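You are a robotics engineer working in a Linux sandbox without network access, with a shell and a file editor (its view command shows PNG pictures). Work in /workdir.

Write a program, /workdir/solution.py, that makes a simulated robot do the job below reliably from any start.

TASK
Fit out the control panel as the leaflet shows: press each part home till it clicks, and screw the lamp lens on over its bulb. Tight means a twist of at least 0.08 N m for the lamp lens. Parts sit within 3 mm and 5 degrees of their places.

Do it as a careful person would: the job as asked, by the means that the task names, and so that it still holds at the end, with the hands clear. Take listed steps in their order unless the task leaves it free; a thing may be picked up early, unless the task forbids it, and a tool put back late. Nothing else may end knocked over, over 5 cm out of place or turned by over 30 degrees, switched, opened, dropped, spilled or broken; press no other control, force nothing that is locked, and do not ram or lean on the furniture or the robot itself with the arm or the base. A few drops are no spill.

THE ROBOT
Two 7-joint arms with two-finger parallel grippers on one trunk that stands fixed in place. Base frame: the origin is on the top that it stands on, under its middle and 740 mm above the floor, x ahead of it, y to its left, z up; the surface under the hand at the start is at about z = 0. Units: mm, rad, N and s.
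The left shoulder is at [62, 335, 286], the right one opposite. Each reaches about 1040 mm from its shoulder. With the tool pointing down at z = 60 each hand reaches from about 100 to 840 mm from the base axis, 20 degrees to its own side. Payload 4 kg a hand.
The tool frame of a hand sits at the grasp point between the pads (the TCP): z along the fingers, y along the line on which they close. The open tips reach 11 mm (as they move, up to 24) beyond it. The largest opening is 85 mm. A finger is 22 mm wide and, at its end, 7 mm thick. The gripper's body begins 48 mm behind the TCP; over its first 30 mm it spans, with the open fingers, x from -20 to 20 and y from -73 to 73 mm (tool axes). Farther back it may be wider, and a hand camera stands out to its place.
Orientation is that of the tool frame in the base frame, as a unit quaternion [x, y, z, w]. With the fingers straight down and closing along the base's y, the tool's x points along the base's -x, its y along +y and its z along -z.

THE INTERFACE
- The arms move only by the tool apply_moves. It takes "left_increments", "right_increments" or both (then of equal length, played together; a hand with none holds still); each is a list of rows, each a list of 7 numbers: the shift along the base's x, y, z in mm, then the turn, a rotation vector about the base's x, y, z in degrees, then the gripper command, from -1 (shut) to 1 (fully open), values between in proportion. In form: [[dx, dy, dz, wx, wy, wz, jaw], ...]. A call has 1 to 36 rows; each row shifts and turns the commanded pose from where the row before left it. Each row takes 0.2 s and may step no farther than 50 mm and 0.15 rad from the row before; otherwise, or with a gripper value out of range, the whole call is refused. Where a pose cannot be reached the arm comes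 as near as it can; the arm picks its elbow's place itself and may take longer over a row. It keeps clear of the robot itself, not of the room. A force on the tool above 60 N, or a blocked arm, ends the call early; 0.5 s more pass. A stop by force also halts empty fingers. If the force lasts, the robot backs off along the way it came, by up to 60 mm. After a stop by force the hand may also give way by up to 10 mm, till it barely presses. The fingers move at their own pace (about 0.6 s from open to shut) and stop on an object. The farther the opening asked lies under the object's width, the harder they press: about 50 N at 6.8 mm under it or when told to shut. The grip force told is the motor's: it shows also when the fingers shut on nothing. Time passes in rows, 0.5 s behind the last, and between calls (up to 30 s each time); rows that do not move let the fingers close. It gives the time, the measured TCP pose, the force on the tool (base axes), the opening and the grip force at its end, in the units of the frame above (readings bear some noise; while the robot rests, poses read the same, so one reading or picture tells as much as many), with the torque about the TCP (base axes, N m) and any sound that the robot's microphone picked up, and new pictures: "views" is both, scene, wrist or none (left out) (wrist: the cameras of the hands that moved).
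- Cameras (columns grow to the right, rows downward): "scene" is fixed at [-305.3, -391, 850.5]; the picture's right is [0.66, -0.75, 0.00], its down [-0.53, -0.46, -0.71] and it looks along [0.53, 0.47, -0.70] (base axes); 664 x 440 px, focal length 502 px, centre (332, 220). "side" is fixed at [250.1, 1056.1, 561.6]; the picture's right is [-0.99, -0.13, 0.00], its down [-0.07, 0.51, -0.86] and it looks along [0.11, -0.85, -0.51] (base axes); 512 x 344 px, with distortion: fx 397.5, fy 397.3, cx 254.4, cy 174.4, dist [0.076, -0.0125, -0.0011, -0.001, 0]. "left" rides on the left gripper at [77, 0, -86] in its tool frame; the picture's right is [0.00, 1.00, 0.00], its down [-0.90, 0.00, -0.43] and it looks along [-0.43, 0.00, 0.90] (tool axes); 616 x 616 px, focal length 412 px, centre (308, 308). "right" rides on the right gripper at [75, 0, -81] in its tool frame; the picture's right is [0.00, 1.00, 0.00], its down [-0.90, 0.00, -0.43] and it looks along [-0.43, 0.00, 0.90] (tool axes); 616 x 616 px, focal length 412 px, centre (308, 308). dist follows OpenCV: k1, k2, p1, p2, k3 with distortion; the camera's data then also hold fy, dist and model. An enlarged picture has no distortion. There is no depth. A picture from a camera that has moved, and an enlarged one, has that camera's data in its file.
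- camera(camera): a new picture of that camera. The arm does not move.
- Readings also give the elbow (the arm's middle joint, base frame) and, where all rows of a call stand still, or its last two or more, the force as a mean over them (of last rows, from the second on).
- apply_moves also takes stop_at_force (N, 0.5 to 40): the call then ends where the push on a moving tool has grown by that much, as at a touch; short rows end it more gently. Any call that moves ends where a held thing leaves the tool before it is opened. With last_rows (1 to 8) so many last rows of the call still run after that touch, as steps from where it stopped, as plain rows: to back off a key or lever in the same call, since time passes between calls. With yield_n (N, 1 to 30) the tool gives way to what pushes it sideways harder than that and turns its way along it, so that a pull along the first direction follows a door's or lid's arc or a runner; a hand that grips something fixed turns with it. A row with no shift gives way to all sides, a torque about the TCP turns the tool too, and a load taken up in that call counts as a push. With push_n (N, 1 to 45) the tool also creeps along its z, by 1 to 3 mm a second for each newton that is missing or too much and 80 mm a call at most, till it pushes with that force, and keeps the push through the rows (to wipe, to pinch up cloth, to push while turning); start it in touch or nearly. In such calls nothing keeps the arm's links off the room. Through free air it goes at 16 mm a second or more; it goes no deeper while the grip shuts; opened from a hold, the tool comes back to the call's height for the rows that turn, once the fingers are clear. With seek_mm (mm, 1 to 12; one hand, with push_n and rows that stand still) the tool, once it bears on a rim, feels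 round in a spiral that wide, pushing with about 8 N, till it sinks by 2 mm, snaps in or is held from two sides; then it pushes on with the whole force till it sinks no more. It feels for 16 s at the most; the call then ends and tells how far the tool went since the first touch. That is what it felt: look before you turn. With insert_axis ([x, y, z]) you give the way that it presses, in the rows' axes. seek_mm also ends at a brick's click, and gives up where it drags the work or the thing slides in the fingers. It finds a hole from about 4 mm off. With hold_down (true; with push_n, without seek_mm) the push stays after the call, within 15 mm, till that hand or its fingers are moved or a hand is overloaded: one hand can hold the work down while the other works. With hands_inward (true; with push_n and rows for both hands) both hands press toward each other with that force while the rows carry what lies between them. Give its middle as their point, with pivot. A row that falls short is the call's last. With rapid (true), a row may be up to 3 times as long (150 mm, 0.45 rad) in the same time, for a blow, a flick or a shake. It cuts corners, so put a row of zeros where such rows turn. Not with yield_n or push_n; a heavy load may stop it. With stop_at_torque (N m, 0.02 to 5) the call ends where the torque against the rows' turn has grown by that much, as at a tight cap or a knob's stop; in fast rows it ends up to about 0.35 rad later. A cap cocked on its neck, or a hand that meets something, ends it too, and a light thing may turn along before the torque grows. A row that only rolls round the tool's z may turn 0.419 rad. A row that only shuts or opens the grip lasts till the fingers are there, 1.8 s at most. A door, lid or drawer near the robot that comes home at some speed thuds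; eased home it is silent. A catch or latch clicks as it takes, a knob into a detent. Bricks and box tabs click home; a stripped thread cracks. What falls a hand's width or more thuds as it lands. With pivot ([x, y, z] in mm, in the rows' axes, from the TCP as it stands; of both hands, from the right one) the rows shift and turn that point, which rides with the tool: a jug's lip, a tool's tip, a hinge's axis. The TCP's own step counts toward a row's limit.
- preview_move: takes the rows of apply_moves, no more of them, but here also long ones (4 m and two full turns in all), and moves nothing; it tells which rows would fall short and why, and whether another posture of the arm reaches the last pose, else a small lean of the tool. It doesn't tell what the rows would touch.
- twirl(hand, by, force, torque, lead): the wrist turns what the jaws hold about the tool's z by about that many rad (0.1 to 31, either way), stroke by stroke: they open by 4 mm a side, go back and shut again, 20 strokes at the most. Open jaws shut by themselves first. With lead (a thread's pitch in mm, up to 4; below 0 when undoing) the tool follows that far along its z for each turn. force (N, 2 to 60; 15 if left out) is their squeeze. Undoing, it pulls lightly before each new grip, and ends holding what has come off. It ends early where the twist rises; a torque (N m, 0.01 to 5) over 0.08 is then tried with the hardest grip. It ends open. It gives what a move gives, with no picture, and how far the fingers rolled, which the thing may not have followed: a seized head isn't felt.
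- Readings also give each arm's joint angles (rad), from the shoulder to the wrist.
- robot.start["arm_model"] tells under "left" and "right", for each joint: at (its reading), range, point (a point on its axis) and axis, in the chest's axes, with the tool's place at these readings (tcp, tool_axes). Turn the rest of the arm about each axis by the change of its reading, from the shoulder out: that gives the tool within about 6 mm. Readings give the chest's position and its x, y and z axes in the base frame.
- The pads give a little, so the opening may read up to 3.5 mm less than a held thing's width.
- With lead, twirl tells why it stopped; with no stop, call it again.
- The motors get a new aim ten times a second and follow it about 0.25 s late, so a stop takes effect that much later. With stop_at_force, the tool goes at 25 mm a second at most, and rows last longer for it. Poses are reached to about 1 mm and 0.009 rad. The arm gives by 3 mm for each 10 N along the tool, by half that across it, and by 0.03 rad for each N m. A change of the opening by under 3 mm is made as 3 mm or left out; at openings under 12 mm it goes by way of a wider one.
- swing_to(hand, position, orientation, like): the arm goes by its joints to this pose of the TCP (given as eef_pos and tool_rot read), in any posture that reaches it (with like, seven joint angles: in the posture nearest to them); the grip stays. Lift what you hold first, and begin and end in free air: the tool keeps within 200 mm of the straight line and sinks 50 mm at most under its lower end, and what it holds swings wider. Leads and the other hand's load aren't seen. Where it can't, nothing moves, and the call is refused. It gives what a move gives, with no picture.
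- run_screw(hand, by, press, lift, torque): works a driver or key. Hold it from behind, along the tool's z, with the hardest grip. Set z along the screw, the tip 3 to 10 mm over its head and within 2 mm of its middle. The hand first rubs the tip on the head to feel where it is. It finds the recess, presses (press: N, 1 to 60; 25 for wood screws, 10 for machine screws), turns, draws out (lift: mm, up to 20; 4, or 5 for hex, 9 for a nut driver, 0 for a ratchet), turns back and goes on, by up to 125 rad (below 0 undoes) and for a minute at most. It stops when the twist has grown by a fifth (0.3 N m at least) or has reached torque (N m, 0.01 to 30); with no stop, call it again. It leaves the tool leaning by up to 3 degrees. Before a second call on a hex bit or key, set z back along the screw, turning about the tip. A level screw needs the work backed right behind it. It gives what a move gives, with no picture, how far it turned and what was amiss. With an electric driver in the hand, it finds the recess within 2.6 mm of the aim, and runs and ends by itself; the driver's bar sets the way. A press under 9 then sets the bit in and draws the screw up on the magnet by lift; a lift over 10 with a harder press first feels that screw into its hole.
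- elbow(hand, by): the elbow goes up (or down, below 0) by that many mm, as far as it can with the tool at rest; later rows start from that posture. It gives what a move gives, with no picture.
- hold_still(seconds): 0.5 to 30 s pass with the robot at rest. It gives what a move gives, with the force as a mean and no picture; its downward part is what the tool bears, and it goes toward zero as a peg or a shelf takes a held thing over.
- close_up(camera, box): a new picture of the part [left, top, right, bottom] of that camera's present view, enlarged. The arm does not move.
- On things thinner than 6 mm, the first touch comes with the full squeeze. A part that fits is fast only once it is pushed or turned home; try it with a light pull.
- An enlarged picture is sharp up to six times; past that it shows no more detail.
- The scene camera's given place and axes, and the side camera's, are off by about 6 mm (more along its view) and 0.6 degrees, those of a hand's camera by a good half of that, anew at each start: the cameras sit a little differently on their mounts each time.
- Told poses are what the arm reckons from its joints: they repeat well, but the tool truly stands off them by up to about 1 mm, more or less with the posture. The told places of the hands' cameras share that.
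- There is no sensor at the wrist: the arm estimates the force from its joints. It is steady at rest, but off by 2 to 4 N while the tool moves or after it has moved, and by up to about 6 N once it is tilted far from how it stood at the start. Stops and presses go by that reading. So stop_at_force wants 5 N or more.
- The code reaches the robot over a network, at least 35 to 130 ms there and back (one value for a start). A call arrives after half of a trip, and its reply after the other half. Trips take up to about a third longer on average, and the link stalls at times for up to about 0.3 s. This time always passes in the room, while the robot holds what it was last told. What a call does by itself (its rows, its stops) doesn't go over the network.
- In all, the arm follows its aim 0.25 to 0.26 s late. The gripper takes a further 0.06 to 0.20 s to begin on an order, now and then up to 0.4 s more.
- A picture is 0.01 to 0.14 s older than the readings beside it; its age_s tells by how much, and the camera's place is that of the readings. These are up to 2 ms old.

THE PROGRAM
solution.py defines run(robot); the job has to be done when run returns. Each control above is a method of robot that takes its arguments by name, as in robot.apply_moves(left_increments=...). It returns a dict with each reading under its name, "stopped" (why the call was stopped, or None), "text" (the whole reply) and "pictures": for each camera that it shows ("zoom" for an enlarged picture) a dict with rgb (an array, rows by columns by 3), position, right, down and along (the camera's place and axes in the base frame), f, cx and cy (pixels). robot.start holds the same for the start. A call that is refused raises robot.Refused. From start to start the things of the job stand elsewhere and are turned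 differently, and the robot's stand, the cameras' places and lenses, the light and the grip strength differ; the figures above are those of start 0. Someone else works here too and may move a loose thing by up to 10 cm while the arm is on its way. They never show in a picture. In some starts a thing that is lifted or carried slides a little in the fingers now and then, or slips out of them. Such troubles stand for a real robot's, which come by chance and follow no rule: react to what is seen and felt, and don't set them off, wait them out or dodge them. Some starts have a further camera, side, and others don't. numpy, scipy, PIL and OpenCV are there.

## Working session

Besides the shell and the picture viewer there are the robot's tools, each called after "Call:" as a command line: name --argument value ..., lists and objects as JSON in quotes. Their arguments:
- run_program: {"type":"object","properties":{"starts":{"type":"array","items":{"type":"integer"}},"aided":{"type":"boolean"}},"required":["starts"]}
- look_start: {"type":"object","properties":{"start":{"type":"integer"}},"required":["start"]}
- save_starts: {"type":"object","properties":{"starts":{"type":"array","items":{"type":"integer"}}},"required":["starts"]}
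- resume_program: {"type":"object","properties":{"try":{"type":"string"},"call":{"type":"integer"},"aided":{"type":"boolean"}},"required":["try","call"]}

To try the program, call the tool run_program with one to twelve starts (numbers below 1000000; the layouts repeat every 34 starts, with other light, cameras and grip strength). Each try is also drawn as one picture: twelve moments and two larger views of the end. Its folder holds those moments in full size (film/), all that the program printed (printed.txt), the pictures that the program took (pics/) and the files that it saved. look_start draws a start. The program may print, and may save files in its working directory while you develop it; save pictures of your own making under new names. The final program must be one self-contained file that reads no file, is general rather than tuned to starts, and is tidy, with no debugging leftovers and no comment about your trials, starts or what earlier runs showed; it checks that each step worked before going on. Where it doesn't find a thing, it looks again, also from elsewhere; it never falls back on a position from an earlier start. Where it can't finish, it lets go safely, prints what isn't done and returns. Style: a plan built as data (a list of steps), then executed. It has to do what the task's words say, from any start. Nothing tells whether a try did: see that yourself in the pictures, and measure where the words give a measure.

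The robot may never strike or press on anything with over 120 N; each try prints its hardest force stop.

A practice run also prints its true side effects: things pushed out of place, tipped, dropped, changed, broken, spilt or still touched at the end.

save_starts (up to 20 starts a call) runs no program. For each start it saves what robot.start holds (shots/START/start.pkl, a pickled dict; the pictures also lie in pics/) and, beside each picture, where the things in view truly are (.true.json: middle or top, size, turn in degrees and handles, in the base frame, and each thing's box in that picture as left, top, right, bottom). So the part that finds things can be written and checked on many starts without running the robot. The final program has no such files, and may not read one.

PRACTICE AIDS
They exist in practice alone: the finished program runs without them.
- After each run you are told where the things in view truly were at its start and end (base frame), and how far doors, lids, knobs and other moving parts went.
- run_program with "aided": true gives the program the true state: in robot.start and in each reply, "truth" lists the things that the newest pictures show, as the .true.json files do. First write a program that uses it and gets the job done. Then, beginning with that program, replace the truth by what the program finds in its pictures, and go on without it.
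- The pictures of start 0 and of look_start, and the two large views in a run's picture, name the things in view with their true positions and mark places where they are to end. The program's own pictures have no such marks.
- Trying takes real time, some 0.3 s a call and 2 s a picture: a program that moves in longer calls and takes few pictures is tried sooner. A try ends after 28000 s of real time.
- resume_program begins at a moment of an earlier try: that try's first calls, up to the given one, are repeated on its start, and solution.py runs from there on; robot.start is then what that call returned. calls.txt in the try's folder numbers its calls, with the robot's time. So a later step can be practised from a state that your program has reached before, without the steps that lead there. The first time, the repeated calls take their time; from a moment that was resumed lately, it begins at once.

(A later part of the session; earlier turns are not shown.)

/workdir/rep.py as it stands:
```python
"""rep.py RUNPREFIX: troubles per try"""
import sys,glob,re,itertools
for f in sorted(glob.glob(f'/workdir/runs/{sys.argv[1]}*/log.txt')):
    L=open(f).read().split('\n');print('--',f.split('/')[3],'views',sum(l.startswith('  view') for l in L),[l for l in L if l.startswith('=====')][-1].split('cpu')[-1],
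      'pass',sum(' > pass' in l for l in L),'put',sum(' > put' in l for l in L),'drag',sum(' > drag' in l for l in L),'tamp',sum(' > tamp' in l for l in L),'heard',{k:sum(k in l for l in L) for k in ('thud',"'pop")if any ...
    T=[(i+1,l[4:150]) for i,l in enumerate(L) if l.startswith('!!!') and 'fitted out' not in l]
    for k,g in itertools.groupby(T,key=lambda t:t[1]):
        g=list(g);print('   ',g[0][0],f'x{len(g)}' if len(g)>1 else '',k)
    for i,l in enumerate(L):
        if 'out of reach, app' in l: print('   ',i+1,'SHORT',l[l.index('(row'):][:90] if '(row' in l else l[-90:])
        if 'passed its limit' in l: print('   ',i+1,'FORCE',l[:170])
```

Call:
run_program --starts '[121,1077,1075,1050,1095,1057,1058,1044]' --aided true

```text
start 121: the program ran to its end; ended at 1213 s after 642 calls; force stops 0; side effects: none; picture: runs/033_start121/film.png
truly, at the start (base frame, mm): porcelain fuse middle [29.0, 212.0, 12.0], turned -114.0 degrees; porcelain fuse middle [501.0, 340.0, 12.0], turned -58.0 degrees; porcelain fuse middle [159.0, 114.0, 12.0], turned -18.0 degrees; link plug middle [392.0, 208.0, 15.0], turned 147.0 degrees; link plug middle [319.0, 216.0, 7.0], turned -109.0 degrees; blue relay middle [471.0, -219.0, 11.0], turned -126.0 degrees; blue relay middle [370.0, -169.0, 11.0], turned -122.0 degrees; blue relay middle [298.0, -96.0, 19.0], turned -180.0 degrees; brake timer middle [129.0, -18.0, 22.0], turned 80.0 degrees; pilot bulb middle [247.0, -433.0, 7.0], turned -175.0 degrees; lamp lens middle [425.0, 293.0, 15.0], turned -160.0 degrees; green button head middle [283.0, -166.0, 8.0], turned 79.0 degrees; black button head middle [151.0, -225.0, 8.0], turned 46.0 degrees; red button head middle [167.0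, -388.0, 12.0], turned 21.0 degrees; leaflet middle [583.0, 63.0, 133.0], turned -92.0 degrees; relay holder middle [330.0, -280.0, 9.0], turned -90.0 degrees
truly, at the end (base frame, mm): porcelain fuse middle [388.0, 155.0, 35.0], turned 90.0 degrees; porcelain fuse middle [388.0, 103.0, 35.0], turned 90.0 degrees; porcelain fuse middle [388.0, 51.0, 35.0], turned -90.0 degrees; link plug middle [388.0, -88.0, 30.0], turned -90.0 degrees; link plug middle [388.0, -18.0, 30.0], turned -90.0 degrees; blue relay middle [310.0, 99.0, 40.0], turned 90.0 degrees; blue relay middle [310.0, 155.0, 40.0], turned -90.0 degrees; blue relay middle [310.0, 43.0, 40.0], turned -90.0 degrees; brake timer middle [310.0, -54.0, 47.0], turned -90.0 degrees; pilot bulb middle [244.0, 152.0, 42.0], turned -79.0 degrees; lamp lens middle [244.0, 152.0, 46.0], turned -176.0 degrees; green button head middle [244.0, 72.0, 38.0], turned 110.0 degrees; black button head middle [244.0, -8.0, 38.0], turned 76.0 degrees; red button head middle [244.0, -88.0, 42.0], turned -9.0 degrees; fuse holder middle [285.0, 340.0, 9.0], turned -90.0 degrees; relay holder middle [330.0, -280.0, 9.0], turned -90.0 degrees
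The panel is fitted out. | troubles 1 calls 636

start 1077: the program ran to its end; ended at 1145 s after 568 calls; force stops 0; side effects: none; picture: runs/033_start1077/film.png
truly, at the start (base frame, mm): porcelain fuse middle [314.0, 455.0, 12.0], turned -87.0 degrees; porcelain fuse middle [393.0, 180.0, 12.0], turned 88.0 degrees; porcelain fuse middle [17.0, 201.0, 12.0], turned -96.0 degrees; link plug middle [397.0, 352.0, 7.0], turned 85.0 degrees; link plug middle [225.0, 238.0, 7.0], turned -98.0 degrees; blue relay middle [185.0, -366.0, 11.0], turned 112.0 degrees; blue relay middle [347.0, -438.0, 11.0], turned -86.0 degrees; blue relay middle [394.0, -226.0, 11.0], turned 174.0 degrees; brake timer middle [331.0, -210.0, 22.0], turned -48.0 degrees; pilot bulb middle [438.0, -402.0, 7.0], turned 62.0 degrees; lamp lens middle [297.0, 174.0, 15.0], turned 154.0 degrees; green button head middle [451.0, -211.0, 8.0], turned -84.0 degrees; black button head middle [489.0, -269.0, 8.0], turned 49.0 degrees; red button head middle [106.0, -63.0, 12.0], turned 11.0 degrees; relay holder middle [324.0, -336.0, 9.0], turned -86.0 degrees; leaflet middle [596.0, 61.0, 133.0], turned -87.0 degrees
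truly, at the end (base frame, mm): porcelain fuse middle [388.0, 105.0, 35.0], turned 90.0 degrees; porcelain fuse middle [388.0, 1.0, 35.0], turned -90.0 degrees; porcelain fuse middle [388.0, 53.0, 35.0], turned 90.0 degrees; link plug middle [388.0, -138.0, 30.0], turned -90.0 degrees; link plug middle [388.0, -68.0, 31.0], turned 90.0 degrees; blue relay middle [310.0, 49.0, 40.0], turned -90.0 degrees; blue relay middle [310.0, -7.0, 40.0], turned 90.0 degrees; blue relay middle [310.0, 105.0, 40.0], turned -90.0 degrees; brake timer middle [310.0, -104.0, 47.0], turned -90.0 degrees; pilot bulb middle [244.0, 102.0, 42.0], turned -180.0 degrees; lamp lens middle [244.0, 102.0, 46.0], turned 92.0 degrees; green button head middle [244.0, 22.0, 38.0], turned -23.0 degrees; black button head middle [244.0, -58.0, 38.0], turned 109.0 degrees; red button head middle [244.0, -138.0, 42.0], turned 71.0 degrees; relay holder middle [324.0, -336.0, 9.0], turned -86.0 degrees; fuse holder middle [311.0, 303.0, 9.0], turned -88.0 degrees
The panel is fitted out. | troubles 1 calls 566

start 1075: the program ran to its end; ended at 1199 s after 632 calls; force stops 0; side effects: none; picture: runs/033_start1075/film.png
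truly, at the start (base frame, mm): porcelain fuse middle [601.0, 339.0, 12.0], turned 91.0 degrees; porcelain fuse middle [429.0, 381.0, 12.0], turned -6.0 degrees; porcelain fuse middle [138.0, 148.0, 12.0], turned 32.0 degrees; link plug middle [175.0, 381.0, 7.0], turned 93.0 degrees; link plug middle [190.0, 516.0, 7.0], turned -85.0 degrees; blue relay middle [163.0, -249.0, 11.0], turned 40.0 degrees; blue relay middle [389.0, -118.0, 13.0], turned -123.0 degrees; blue relay middle [451.0, -17.0, 11.0], turned 89.0 degrees; brake timer middle [456.0, -207.0, 22.0], turned 174.0 degrees; pilot bulb middle [398.0, -361.0, 7.0], turned -179.0 degrees; lamp lens middle [128.0, 244.0, 15.0], turned 125.0 degrees; green button head middle [443.0, -288.0, 8.0], turned 23.0 degrees; black button head middle [317.0, -103.0, 8.0], turned 175.0 degrees; red button head middle [142.0, -180.0, 12.0], turned -107.0 degrees; leaflet middle [601.0, 50.0, 133.0], turned -84.0 degrees; relay holder middle [330.0, -230.0, 9.0], turned -90.0 degrees
truly, at the end (base frame, mm): porcelain fuse middle [388.0, 205.0, 35.0], turned 90.0 degrees; porcelain fuse middle [388.0, 153.0, 35.0], turned 90.0 degrees; porcelain fuse middle [388.0, 101.0, 35.0], turned -90.0 degrees; link plug middle [388.0, 32.0, 30.0], turned 90.0 degrees; link plug middle [388.0, -38.0, 31.0], turned 90.0 degrees; blue relay middle [310.0, 149.0, 40.0], turned -90.0 degrees; blue relay middle [310.0, 205.0, 40.0], turned -90.0 degrees; blue relay middle [310.0, 93.0, 40.0], turned 90.0 degrees; brake timer middle [310.0, -4.0, 47.0], turned -90.0 degrees; pilot bulb middle [244.0, 202.0, 42.0], turned -119.0 degrees; lamp lens middle [244.0, 202.0, 46.0], turned -134.0 degrees; green button head middle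 [244.0, 122.0, 38.0], turned 113.0 degrees; black button head middle [244.0, 42.0, 38.0], turned -156.0 degrees; red button head middle [244.0, -38.0, 42.0], turned -107.0 degrees; fuse holder middle [266.0, 430.0, 9.0], turned -74.0 degrees
The panel is fitted out. | troubles 3 calls 631

start 1050: the program ran to its end; ended at 1247 s after 611 calls; force stops 0; side effects: none; picture: runs/033_start1050/film.png
truly, at the start (base frame, mm): porcelain fuse middle [507.0, 558.0, 12.0], turned -8.0 degrees; porcelain fuse middle [263.0, 369.0, 12.0], turned -8.0 degrees; porcelain fuse middle [364.0, 583.0, 12.0], turned 145.0 degrees; link plug middle [416.0, 353.0, 19.0], turned 178.0 degrees; link plug middle [140.0, 450.0, 7.0], turned 22.0 degrees; blue relay middle [454.0, -58.0, 11.0], turned -177.0 degrees; blue relay middle [435.0, 66.0, 30.0], turned 111.0 degrees; blue relay middle [280.0, -267.0, 11.0], turned -150.0 degrees; brake timer middle [470.0, -159.0, 22.0], turned 79.0 degrees; pilot bulb middle [552.0, -74.0, 7.0], turned 176.0 degrees; lamp lens middle [402.0, 439.0, 15.0], turned -109.0 degrees; green button head middle [97.0, -83.0, 8.0], turned -106.0 degrees; black button head middle [205.0, -38.0, 8.0], turned -68.0 degrees; relay holder middle [330.0, -130.0, 9.0], turned -90.0 degrees; leaflet middle [588.0, 214.0, 133.0], turned -86.0 degrees; fuse holder middle [268.0, 528.0, 9.0], turned -81.0 degrees
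truly, at the end (base frame, mm): porcelain fuse middle [388.0, 305.0, 35.0], turned 90.0 degrees; porcelain fuse middle [388.0, 201.0, 35.0], turned -90.0 degrees; porcelain fuse middle [388.0, 253.0, 35.0], turned -90.0 degrees; link plug middle [388.0, 62.0, 30.0], turned 90.0 degrees; link plug middle [388.0, 132.0, 30.0], turned 90.0 degrees; blue relay middle [310.0, 305.0, 40.0], turned 90.0 degrees; blue relay middle [310.0, 249.0, 40.0], turned 90.0 degrees; blue relay middle [310.0, 193.0, 40.0], turned -90.0 degrees; brake timer middle [310.0, 96.0, 47.0], turned -90.0 degrees; lamp lens middle [244.0, 302.0, 46.0], turned 171.0 degrees; green button head middle [244.0, 222.0, 38.0], turned -46.0 degrees; black button head middle [244.0, 142.0, 38.0], turned -38.0 degrees; red button head middle [244.0, 62.0, 42.0], turned -164.0 degrees; fuse holder middle [268.0, 528.0, 9.0], turned -81.0 degrees; leaflet middle [569.0, -750.0, 133.0], turned -90.0 degrees; cork gasket middle [315.0, -840.0, 16.0], turned -90.0 degrees
The panel is fitted out. | troubles 1 calls 609

start 1095: the program ran to its end; ended at 1308 s after 672 calls; force stops 0; side effects: none; picture: runs/033_start1095/film.png
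truly, at the start (base frame, mm): porcelain fuse middle [327.0, 326.0, 12.0], turned 147.0 degrees; porcelain fuse middle [243.0, 85.0, 12.0], turned -99.0 degrees; porcelain fuse middle [157.0, 208.0, 12.0], turned 169.0 degrees; link plug middle [385.0, 98.0, 7.0], turned 144.0 degrees; link plug middle [121.0, 63.0, 7.0], turned -73.0 degrees; blue relay middle [148.0, -160.0, 11.0], turned -162.0 degrees; blue relay middle [290.0, -302.0, 11.0], turned 172.0 degrees; blue relay middle [146.0, -360.0, 11.0], turned -127.0 degrees; brake timer middle [38.0, -517.0, 22.0], turned -62.0 degrees; pilot bulb middle [362.0, -216.0, 11.0], turned 41.0 degrees; lamp lens middle [458.0, 127.0, 15.0], turned 36.0 degrees; green button head middle [165.0, -431.0, 8.0], turned -59.0 degrees; black button head middle [285.0, -600.0, 8.0], turned 48.0 degrees; red button head middle [131.0, -261.0, 12.0], turned -146.0 degrees; relay holder middle [330.0, -430.0, 9.0], turned -90.0 degrees; leaflet middle [608.0, -140.0, 133.0], turned -88.0 degrees
truly, at the end (base frame, mm): porcelain fuse middle [388.0, 5.0, 35.0], turned 90.0 degrees; porcelain fuse middle [388.0, -99.0, 35.0], turned -90.0 degrees; porcelain fuse middle [388.0, -47.0, 35.0], turned -90.0 degrees; link plug middle [388.0, -168.0, 30.0], turned 90.0 degrees; link plug middle [388.0, -238.0, 30.0], turned -90.0 degrees; blue relay middle [310.0, -107.0, 40.0], turned 90.0 degrees; blue relay middle [310.0, -51.0, 40.0], turned 90.0 degrees; blue relay middle [310.0, 5.0, 40.0], turned -90.0 degrees; brake timer middle [310.0, -204.0, 47.0], turned -90.0 degrees; pilot bulb middle [244.0, 2.0, 42.0], turned 131.0 degrees; lamp lens middle [244.0, 2.0, 46.0], turned -179.0 degrees; green button head middle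 [244.0, -78.0, 38.0], turned -89.0 degrees; black button head middle [244.0, -158.0, 38.0], turned 48.0 degrees; red button head middle [244.0, -238.0, 42.0], turned -177.0 degrees; relay holder middle [330.0, -430.0, 9.0], turned -90.0 degrees; leaflet middle [579.0, 820.0, 133.0], turned -90.0 degrees
The panel is fitted out. | troubles 0 calls 671

start 1057: the program ran to its end; ended at 1232 s after 618 calls; force stops 0; side effects: none; picture: runs/033_start1057/film.png
truly, at the start (base frame, mm): porcelain fuse middle [491.0, 289.0, 12.0], turned 172.0 degrees; porcelain fuse middle [163.0, 12.0, 12.0], turned -121.0 degrees; porcelain fuse middle [421.0, 228.0, 12.0], turned -35.0 degrees; link plug middle [160.0, 327.0, 7.0], turned 115.0 degrees; link plug middle [236.0, 422.0, 7.0], turned -65.0 degrees; blue relay middle [234.0, -388.0, 11.0], turned 79.0 degrees; blue relay middle [451.0, -398.0, 11.0], turned -116.0 degrees; blue relay middle [351.0, -200.0, 11.0], turned -150.0 degrees; brake timer middle [121.0, -96.0, 22.0], turned 39.0 degrees; pilot bulb middle [241.0, -451.0, 7.0], turned 103.0 degrees; lamp lens middle [111.0, 257.0, 15.0], turned -79.0 degrees; green button head middle [230.0, -320.0, 8.0], turned -27.0 degrees; black button head middle [102.0, -193.0, 8.0], turned -31.0 degrees; red button head middle [221.0, -226.0, 12.0], turned 107.0 degrees; leaflet middle [578.0, -112.0, 133.0], turned -96.0 degrees; relay holder middle [330.0, -330.0, 9.0], turned -90.0 degrees
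truly, at the end (base frame, mm): porcelain fuse middle [388.0, 53.0, 35.0], turned 90.0 degrees; porcelain fuse middle [388.0, 1.0, 35.0], turned 90.0 degrees; porcelain fuse middle [388.0, 105.0, 35.0], turned 90.0 degrees; link plug middle [388.0, -138.0, 31.0], turned 90.0 degrees; blue relay middle [310.0, 105.0, 40.0], turned -90.0 degrees; blue relay middle [310.0, -7.0, 40.0], turned -90.0 degrees; blue relay middle [310.0, 49.0, 40.0], turned -90.0 degrees; brake timer middle [310.0, -104.0, 47.0], turned -90.0 degrees; pilot bulb middle [244.0, 102.0, 42.0], turned -112.0 degrees; lamp lens middle [244.0, 102.0, 46.0], turned -130.0 degrees; green button head middle [244.0, 22.0, 38.0], turned 3.0 degrees; black button head middle [244.0, -58.0, 38.0], turned -2.0 degrees; red button head middle [244.0, -138.0, 42.0], turned 136.0 degrees; relay holder middle [331.0, -330.0, 9.0], turned -90.0 degrees; fuse holder middle [285.0, 290.0, 9.0], turned -90.0 degrees
The panel is fitted out. | troubles 0 calls 618

start 1058: the program ran to its end; ended at 1244 s after 602 calls; force stops 0; side effects: none; picture: runs/033_start1058/film.png
truly, at the start (base frame, mm): porcelain fuse middle [437.0, 135.0, 12.0], turned 57.0 degrees; porcelain fuse middle [492.0, 251.0, 12.0], turned 45.0 degrees; link plug middle [178.0, 137.0, 7.0], turned -116.0 degrees; link plug middle [132.0, 92.0, 7.0], turned 14.0 degrees; blue relay middle [359.0, -505.0, 11.0], turned -92.0 degrees; blue relay middle [426.0, -377.0, 11.0], turned -49.0 degrees; blue relay middle [302.0, -264.0, 11.0], turned 66.0 degrees; brake timer middle [463.0, -462.0, 22.0], turned 91.0 degrees; pilot bulb middle [424.0, -301.0, 7.0], turned -125.0 degrees; lamp lens middle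 [219.0, 374.0, 15.0], turned -138.0 degrees; green button head middle [99.0, -82.0, 8.0], turned 75.0 degrees; black button head middle [213.0, -322.0, 8.0], turned -73.0 degrees; red button head middle [155.0, -459.0, 12.0], turned -5.0 degrees; leaflet middle [587.0, -144.0, 133.0], turned -95.0 degrees; relay holder middle [330.0, -380.0, 9.0], turned -90.0 degrees; fuse holder middle [285.0, 240.0, 9.0], turned -90.0 degrees
truly, at the end (base frame, mm): porcelain fuse middle [388.0, -49.0, 35.0], turned 90.0 degrees; porcelain fuse middle [388.0, 3.0, 35.0], turned -90.0 degrees; porcelain fuse middle [388.0, 55.0, 35.0], turned -90.0 degrees; link plug middle [388.0, -188.0, 30.0], turned 90.0 degrees; link plug middle [388.0, -118.0, 30.0], turned -90.0 degrees; blue relay middle [310.0, -1.0, 40.0], turned -90.0 degrees; blue relay middle [310.0, -57.0, 40.0], turned 90.0 degrees; blue relay middle [310.0, 55.0, 40.0], turned -90.0 degrees; brake timer middle [310.0, -154.0, 47.0], turned -90.0 degrees; pilot bulb middle [244.0, 52.0, 42.0], turned -121.0 degrees; lamp lens middle [244.0, 52.0, 46.0], turned 168.0 degrees; green button head middle [244.0, -28.0, 38.0], turned 105.0 degrees; black button head middle [244.0, -108.0, 38.0], turned -74.0 degrees; red button head middle [244.0, -188.0, 42.0], turned 55.0 degrees; relay holder middle [329.0, -380.0, 9.0], turned -90.0 degrees
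The panel is fitted out. | troubles 1 calls 597

start 1044: the program ran to its end; ended at 1184 s after 611 calls; force stops 0; side effects: none; picture: runs/033_start1044/film.png
truly, at the start (base frame, mm): porcelain fuse middle [338.0, 251.0, 12.0], turned -103.0 degrees; porcelain fuse middle [436.0, -28.0, 13.0], turned 35.0 degrees; porcelain fuse middle [142.0, 35.0, 12.0], turned 25.0 degrees; link plug middle [284.0, 272.0, 7.0], turned -114.0 degrees; link plug middle [233.0, -29.0, 11.0], turned -179.0 degrees; blue relay middle [365.0, -363.0, 26.0], turned -56.0 degrees; blue relay middle [130.0, -549.0, 11.0], turned -95.0 degrees; blue relay middle [231.0, -594.0, 11.0], turned 150.0 degrees; brake timer middle [76.0, -435.0, 22.0], turned 112.0 degrees; pilot bulb middle [343.0, -674.0, 7.0], turned 156.0 degrees; lamp lens middle [123.0, -186.0, 15.0], turned -94.0 degrees; green button head middle [295.0, -715.0, 8.0], turned -83.0 degrees; black button head middle [492.0, -447.0, 8.0], turned -115.0 degrees; red button head middle [210.0, -429.0, 12.0], turned 83.0 degrees; leaflet middle [603.0, -183.0, 133.0], turned -92.0 degrees; fuse holder middle [288.0, 69.0, 9.0], turned -87.0 degrees
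truly, at the end (base frame, mm): porcelain fuse middle [388.0, -147.0, 35.0], turned 90.0 degrees; porcelain fuse middle [388.0, -95.0, 35.0], turned 90.0 degrees; porcelain fuse middle [388.0, -199.0, 35.0], turned 90.0 degrees; link plug middle [388.0, -268.0, 30.0], turned -90.0 degrees; link plug middle [388.0, -338.0, 30.0], turned 90.0 degrees; blue relay middle [310.0, -151.0, 40.0], turned -90.0 degrees; blue relay middle [310.0, -207.0, 40.0], turned -90.0 degrees; blue relay middle [310.0, -95.0, 40.0], turned -90.0 degrees; brake timer middle [310.0, -304.0, 47.0], turned -90.0 degrees; pilot bulb middle [244.0, -98.0, 42.0], turned -120.0 degrees; lamp lens middle [244.0, -98.0, 46.0], turned -149.0 degrees; green button head middle [244.0, -178.0, 38.0], turned -23.0 degrees; black button head middle [244.0, -258.0, 38.0], turned -144.0 degrees; red button head middle [244.0, -338.0, 42.0], turned 123.0 degrees; leaflet middle [579.0, 720.0, 133.0], turned -90.0 degrees; bright roller middle [240.0, 755.0, 15.0], turned -90.0 degrees
The panel is fitted out. | troubles 1 calls 606
```

```bash
cd /workdir; python3 rep.py 033; ls runs/033_start1057/film | tail -3
```

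```text
-- 033_start1044 views 73  162 call 603 pass 10 put 1 drag 0 tamp 1 heard {}
    632  press in the red button: the red button has shifted in the fingers
-- 033_start1050 views 69  156 call 607 pass 9 put 2 drag 0 tamp 0 heard {}
    350  press in the timer: the timer has shifted in the fingers
-- 033_start1057 views 79  162 call 616 pass 14 put 3 drag 0 tamp 0 heard {}
-- 033_start1058 views 74  155 call 595 pass 11 put 0 drag 0 tamp 0 heard {}
    387  press in relay 2 of 3: the relay has left the right hand
-- 033_start1075 views 86  163 call 629 pass 10 put 1 drag 0 tamp 0 heard {}
    79  press in link plug 1 of 2: the left hand closed to 0 mm, not on the link plug as planned
    200  press in fuse 1 of 3: the fuse isn't where it was
    220  press in fuse 1 of 3: the fuse has left the right hand
-- 033_start1077 views 72  152 call 564 pass 11 put 0 drag 0 tamp 0 heard {}
    298  press in the timer: the timer has shifted in the fingers
-- 033_start1095 views 92  181 call 668 pass 11 put 1 drag 0 tamp 0 heard {}
-- 033_start121 views 73  150 call 634 pass 12 put 4 drag 0 tamp 0 heard {}
    688  press in the red button: the left hand finds no way to [ 179. -371.   99.]
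    674 SHORT (row 2: the arm would meet the other arm; short by 13.0 mm and 0.07 rad)')]
    676 SHORT (row 1: the arm would meet the other arm; short by 17.0 mm and 0.087 rad)')]
    679 SHORT (row 1: the arm would meet the other arm; short by 17.0 mm and 0.087 rad)')]
    681 SHORT (row 1: the arm would meet the other arm; short by 17.0 mm and 0.087 rad)')]
    684 SHORT (row 1: the arm would meet the other arm; short by 17.0 mm and 0.087 rad)')]
    686 SHORT (row 1: the arm would meet the other arm; short by 17.0 mm and 0.087 rad)')]
09_883s.png
10_1066s.png
11_1232s.png
```

View /workdir/runs/033_start1057/film.png

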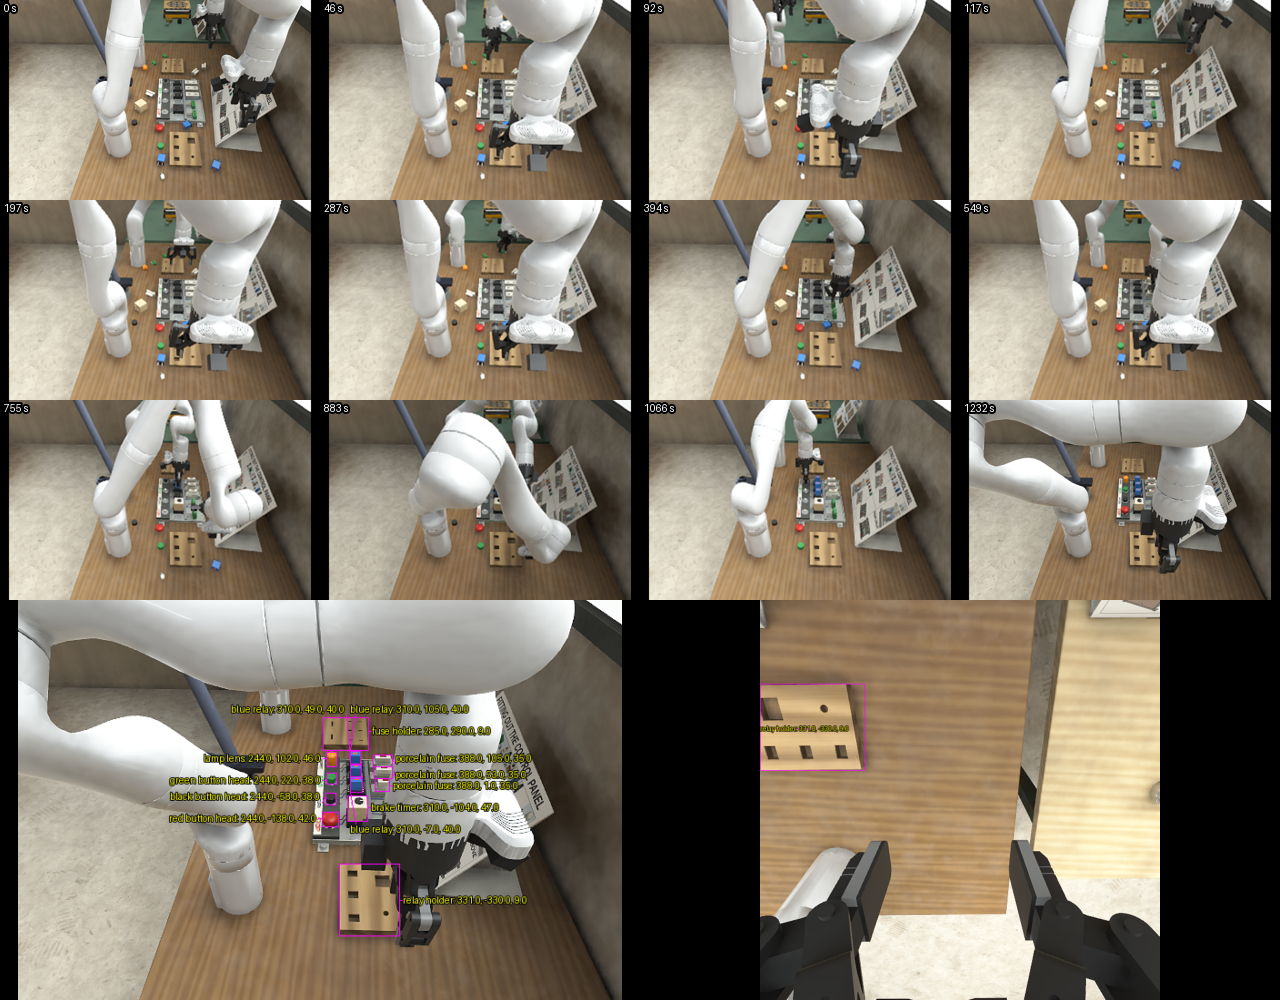

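```bash
cd /workdir && sed -n 662,700p runs/033_start121/log.txt | cut -c1-200; sed -n 250,262p runs/027_start118/log.txt | cut -c1-200; sed -n 552,590p runs/027_start118/log.txt | cut -c1-200
```

```text
  [599 1152s] apply left d[0. 0. 0.] n8 jaw0 {'push_n': 6} -> [244.2  -8.3  57.2] F[-0.  1.  7.] w26.4/52  
  [600 1153s] apply left d[0. 0. 0.] n1 jaw37  -> [244.2  -8.3  57.2] F[ 1. -1.  0.] w37.1/0  
  [601 1154s] apply left d[ 0.  0. 15.] n3 jaw37 {'stop_at_force': 25} -> [244.2  -8.5  69.9] F[ 0. -0. -2.] w37.1/0  
  [602 1155s] apply left d[ 0.   0.2 56. ] n2 jaw37  -> [243.9  -7.6 125.5] F[ 2. -1. -2.] w37.1/0  
===== press in the red button cpu 143 call 602
 > pick_up red button [ 166. -387.   14.] None
  [603 1158s] apply left d[0. 0. 0.] n1 jaw58  -> [243.6  -7.9 125.1] F[ 2. -1. -2.] w57.9/0  
  REFUSED swing_to left [ 1.21  1.07 -0.3   0.83  0.07  1.1   0.99] swing_to was refused: it found no way there; nothing moved
  [604 1161s] swing left   -> [ 226.3 -212.2  113.2] F[1. 1. 0.] w57.9/0  
  REFUSED swing_to left [ 1.21  1.07 -0.3   0.83  0.07  1.1   0.99] swing_to was refused: it found no way there; nothing moved
  [605 1163s] swing left   -> [ 200.9 -299.8  105.8] F[ 0. -1. -1.] w57.9/0  
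  REFUSED swing_to left [ 1.21  1.07 -0.3   0.83  0.07  1.1   0.99] swing_to was refused: it found no way there; nothing moved
  [606 1164s] apply left d[-21.5 -71.1  -7. ] n4 jaw58  -> [ 193.5 -322.8  103.9] F[ 1.  0. -1.] w57.9/0  [('left hand out of reach, approached as far as the arm can', 'row 2 (row 2: the arm would mee
   JOINTS [ 1.19  0.96 -0.26  1.03  0.09  1.04  0.71] [ 1.35 -0.65  1.33  1.67  0.63  1.63 -1.6 ]
  [607 1165s] apply left d[-14.1 -48.1  -5.1] n3 jaw58  -> [ 193.8 -322.6  104.1] F[ 1.  0. -1.] w57.9/0  [('left hand out of reach, approached as far as the arm can', 'row 1 (row 1: the arm would mee
   JOINTS [ 1.19  0.96 -0.26  1.04  0.09  1.04  0.71] [ 1.35 -0.65  1.33  1.67  0.63  1.63 -1.6 ]
  [608 1166s] apply right d[-0.2 -0.1 -0.4] n1 jaw37  -> [ 330.2 -559.9  340.4] F[ 2.  1. -0.] w36.8/0  
  [609 1167s] apply left d[-14.5 -48.3  -5.3] n3 jaw58  -> [ 193.8 -322.6  104.1] F[ 1.  0. -1.] w57.9/0  [('left hand out of reach, approached as far as the arm can', 'row 1 (row 1: the arm would mee
   JOINTS [ 1.19  0.96 -0.26  1.04  0.09  1.04  0.71] [ 1.35 -0.65  1.33  1.67  0.63  1.63 -1.6 ]
  [610 1168s] apply left d[-14.4 -48.3  -5.3] n3 jaw58  -> [ 193.9 -322.6  104.1] F[ 1.  0. -1.] w57.9/0  [('left hand out of reach, approached as far as the arm can', 'row 1 (row 1: the arm would mee
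   JOINTS [ 1.19  0.96 -0.26  1.04  0.09  1.04  0.71] [ 1.35 -0.65  1.33  1.67  0.63  1.63 -1.6 ]
  [611 1169s] apply right d[-0.2 -0.1 -0.4] n1 jaw37  -> [ 329.2 -560.3  339.2] F[ 1.  1. -1.] w36.8/0  
  [612 1170s] apply left d[-14.4 -48.3  -5.3] n3 jaw58  -> [ 193.8 -322.6  104.1] F[ 1.  0. -1.] w57.9/0  [('left hand out of reach, approached as far as the arm can', 'row 1 (row 1: the arm would mee
   JOINTS [ 1.19  0.96 -0.26  1.04  0.09  1.04  0.71] [ 1.36 -0.64  1.34  1.67  0.63  1.64 -1.6 ]
  [613 1170s] apply left d[-14.4 -48.3  -5.3] n3 jaw58  -> [ 193.8 -322.6  104.1] F[ 1.  0. -1.] w57.9/0  [('left hand out of reach, approached as far as the arm can', 'row 1 (row 1: the arm would mee
   JOINTS [ 1.19  0.96 -0.26  1.04  0.09  1.04  0.71] [ 1.36 -0.64  1.34  1.67  0.63  1.64 -1.6 ]
!!! press in the red button: the left hand finds no way to [ 179. -371.   99.]
 > pick_up red button [ 166. -387.   14.] None
  [615 1178s] swing left   -> [ 184.9 -381.    98.3] F[ 2. -2. -1.] w57.9/0  
  view 72 left [ 166. -387.   14.]
  inspect red button v[72] trust 1.42 share 0.97 moved [-0.3 -0.6 -1.2] turned 1.6 TRUTH off [-0.7 -0.   0. ] tilt 0/0 
  [618 1182s] apply left d[ 0.5  4.3 -2.5] n2 jaw58  -> [ 185.8 -375.9   95.9] F[ 1. -3.  1.] w57.9/0  
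  [619 1183s] apply left d[0. 0. 0.] n1 jaw56  -> [ 185.8 -376.    96.2] F[ 1. -3.  0.] w55.2/0  
  [620 1186s] apply left d[-15.8  -9.9 -67.4] n14 jaw56 {'stop_at_force': 9} -> [ 169.9 -386.6   29.2] F[ 2. -1.  1.] w55.2/0  
  [621 1188s] apply left d[0. 0. 0.] n1 jaw0  -> [ 170.1 -386.6   29.4] F[ 2. -1.  0.] w39.2/53  
  grasp red button left w40 merit 0.52 fits True slant 15 None
  [622 1189s] apply left d[ 3.4  1.9 14.5] n3 jaw0 {'stop_at_force': 25} -> [ 173.7 -384.2   43.5] F[ 3. -2. -2.] w39.2/53  
  [623 1190s] apply left d[12.   6.6 53. ] n2 jaw0  -> [ 186.1 -377.1   96.4] F[ 0. -2. -2.] w39.2/52  
  [624 1193s] swing left   -> [247.  -87.7 128. ] F[ 1. -3. -0.] w39.2/53  
  [240 475s] apply right d[  6.4  -9.6 -70.2] n15 jaw70 {'stop_at_force': 9} -> [ -4.3 191.5  23.1] F[ 1. -2.  0.] w70.0/0  
  [241 476s] apply right d[0. 0. 0.] n1 jaw0  -> [ -4.3 191.6  23.6] F[ 1. -2.  0.] w54.1/58  
  grasp fuse right w54 merit 0.65 fits False slant 10 None
  [242 478s] apply right d[-1.6  2.  14.8] n3 jaw0 {'stop_at_force': 25} -> [ -5.6 193.6  37.9] F[ 1. -2. -4.] w54.1/57  
  [243 479s] apply right d[-6.   7.4 55.2] n2 jaw0  -> [-11.6 201.3  92.5] F[ 0. -1. -1.] w54.1/57  
 > pass_over fuse [-19. 211.  80.] right
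  [244 484s] swing left   -> [329.6 559.7 340.3] F[ 0.  0. -1.] w62.7/0  
  [245 485s] apply left d[ 0.4  0.3 -0.3] n1 jaw63  -> [330.4 560.3 339.8] F[ 0. -0. -1.] w62.7/0  
!!! press in fuse 3 of 3: the right hand finds no way to [260. 300. 115.]
 > pass_over fuse [-19. 211.  80.] right
  [247 490s] apply left d[-0.4 -0.2  0.2] n1 jaw63  -> [329.9 559.3 339.8] F[ 0.  0. -1.] w62.7/0  
  [248 492s] apply left d[0.1 0.7 0.2] n1 jaw63  -> [330.6 560.9 339.6] F[ 0.  1. -1.] w62.7/0  
!!! press in fuse 3 of 3: the right hand finds no way to [260. 300. 115.]
===== screw on the lens cpu 146 call 506
 > pick_up lens [343. 270.  15.] None
  [507 991s] apply left d[0. 0. 0.] n1 jaw58  -> [247.9 199.  135.3] F[-0.  1. -2.] w58.5/0  
  [508 992s] apply left d[ 95.9  70.6 -33.8] n4 jaw58  -> [344.4 270.  101.4] F[-1. -1. -2.] w58.5/0  
  view 64 left [343. 270.  15.]
  inspect lens v[64] trust 1.41 share 0.94 moved [ 0.2  0.4 -0.7] turned 0.4 TRUTH off [ 0.1 -0.7 -0.5] tilt 90/90 
  [511 996s] apply left d[ 0.7  0.2 -4.6] n1 jaw58  -> [344.6 269.5  96.8] F[-1. -0. -0.] w58.5/0  
  [512 997s] apply left d[0. 0. 0.] n1 jaw35  -> [344.7 269.4  96.9] F[-1. -0. -0.] w35.2/0  
  [513 1001s] apply left d[ -0.    0.5 -70.1] n15 jaw35 {'stop_at_force': 9} -> [345.3 268.8  32.8] F[-0.  1. -0.] w35.2/0 stopped in row 15 (left hand): TOUCH; the commanded pose now l 
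  grasp lens left w29 merit 0.80 fits False slant 0 RAISED
!!! screw on the lens: the left hand met something on its way to the lens
  [515 1005s] apply left d[ 0. -0. 15.] n3 jaw35 {'stop_at_force': 25} -> [344.7 269.7  48.1] F[-2.  1. -2.] w35.2/0  
  [516 1006s] apply left d[ 0.7 -0.9 48.7] n2 jaw35  -> [345.4 268.7  96.6] F[-1.  1. -2.] w35.2/0  
 > pick_up lens [343. 270.  14.] None
  [517 1008s] apply left d[0. 0. 0.] n1 jaw58  -> [345.4 268.7  96.3] F[-1.  0. -2.] w58.5/0  
  [518 1010s] apply left d[22.9 -5.1  1. ] n3 jaw58  -> [367.8 263.   97.4] F[-2.  1. -1.] w58.5/0  
  view 65 left [343. 270.  14.]
  inspect lens v[65] trust 1.39 share 0.95 moved [-0.4  0.1 -0.7] turned 0.1 TRUTH off [ 0.3 -0.8 -0.4] tilt 90/90 
  [521 1013s] apply left d[ 0.7  0.4 -0.5] n1 jaw58  -> [369.1 264.2  96.9] F[-2.  0. -1.] w58.5/0  
  [522 1014s] apply left d[0. 0. 0.] n1 jaw35  -> [369.2 264.4  97.1] F[-1. -0. -1.] w35.2/0  
  [523 1018s] apply left d[-18.4   3.8 -67.3] n14 jaw35 {'stop_at_force': 9} -> [352.2 266.8  34.2] F[-0.  0.  2.] w35.5/0 stopped in row 14 (left hand): TOUCH; the commanded pose now l 
  grasp lens left w29 merit 0.79 fits False slant 16 RAISED
!!! screw on the lens: the left hand met something on its way to the lens
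  [525 1022s] apply left d[ 3.8 -1.  14.5] n3 jaw35 {'stop_at_force': 25} -> [356.5 267.3  49.1] F[-1.  2. -2.] w35.2/0  
  [526 1023s] apply left d[12.5 -3.5 48.1] n2 jaw35  -> [369.1 263.2  97.3] F[-0.  1. -1.] w35.2/0  
 > pick_up lens [343. 270.  15.] None
  [527 1026s] apply left d[0. 0. 0.] n1 jaw58  -> [368.8 263.4  96.8] F[-1.  1. -1.] w58.5/0  
  [528 1031s] apply left d[-23.5   6.3   0.1] n25 jaw58  -> [346.2 271.2  97.1] F[-0.  0. -0.] w58.5/0  
  view 66 left [343. 270.  15.]
  inspect lens v[66] trust 1.32 share 0.91 moved [-0.6  0.1  0. ] turned 1.1 TRUTH off [-0.2 -0.7 -0.4] tilt 91/90 
  [531 1035s] apply left d[-3.2 -0.9  4.4] n1 jaw58  -> [342.8 270.1 101.2] F[ 0.  0. -2.] w58.5/0  
  [532 1036s] apply left d[0. 0. 0.] n1 jaw35  -> [342.8 270.1 101. ] F[ 0.  0. -2.] w35.2/0  
  [533 1040s] apply left d[  1.3  -0.1 -69.5] n14 jaw35 {'stop_at_force': 9} -> [343.8 270.4  31.2] F[0. 2. 2.] w35.2/0  
  [534 1041s] apply left d[0. 0. 0.] n1 jaw0  -> [344.2 269.8  31.2] F[-1.  1.  2.] w28.7/57  
  grasp lens left w29 merit 0.80 fits False slant 1 None
  [535 1042s] apply left d[-0.2  0.1 15. ] n3 jaw0 {'stop_at_force': 25} -> [343.6 270.   45.8] F[-1.  2. -1.] w28.7/58  
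  [536 1044s] apply left d[-0.3  0.1 55.7] n2 jaw0  -> [343.5 270.1 101.8] F[-1. -0. -3.] w28.7/58  
 > pass_over lens [342. 270.  85.] left
  [537 1047s] swing left   -> [337.8 180.9 170.1] F[-1.  2. -3.] w28.7/58  
```

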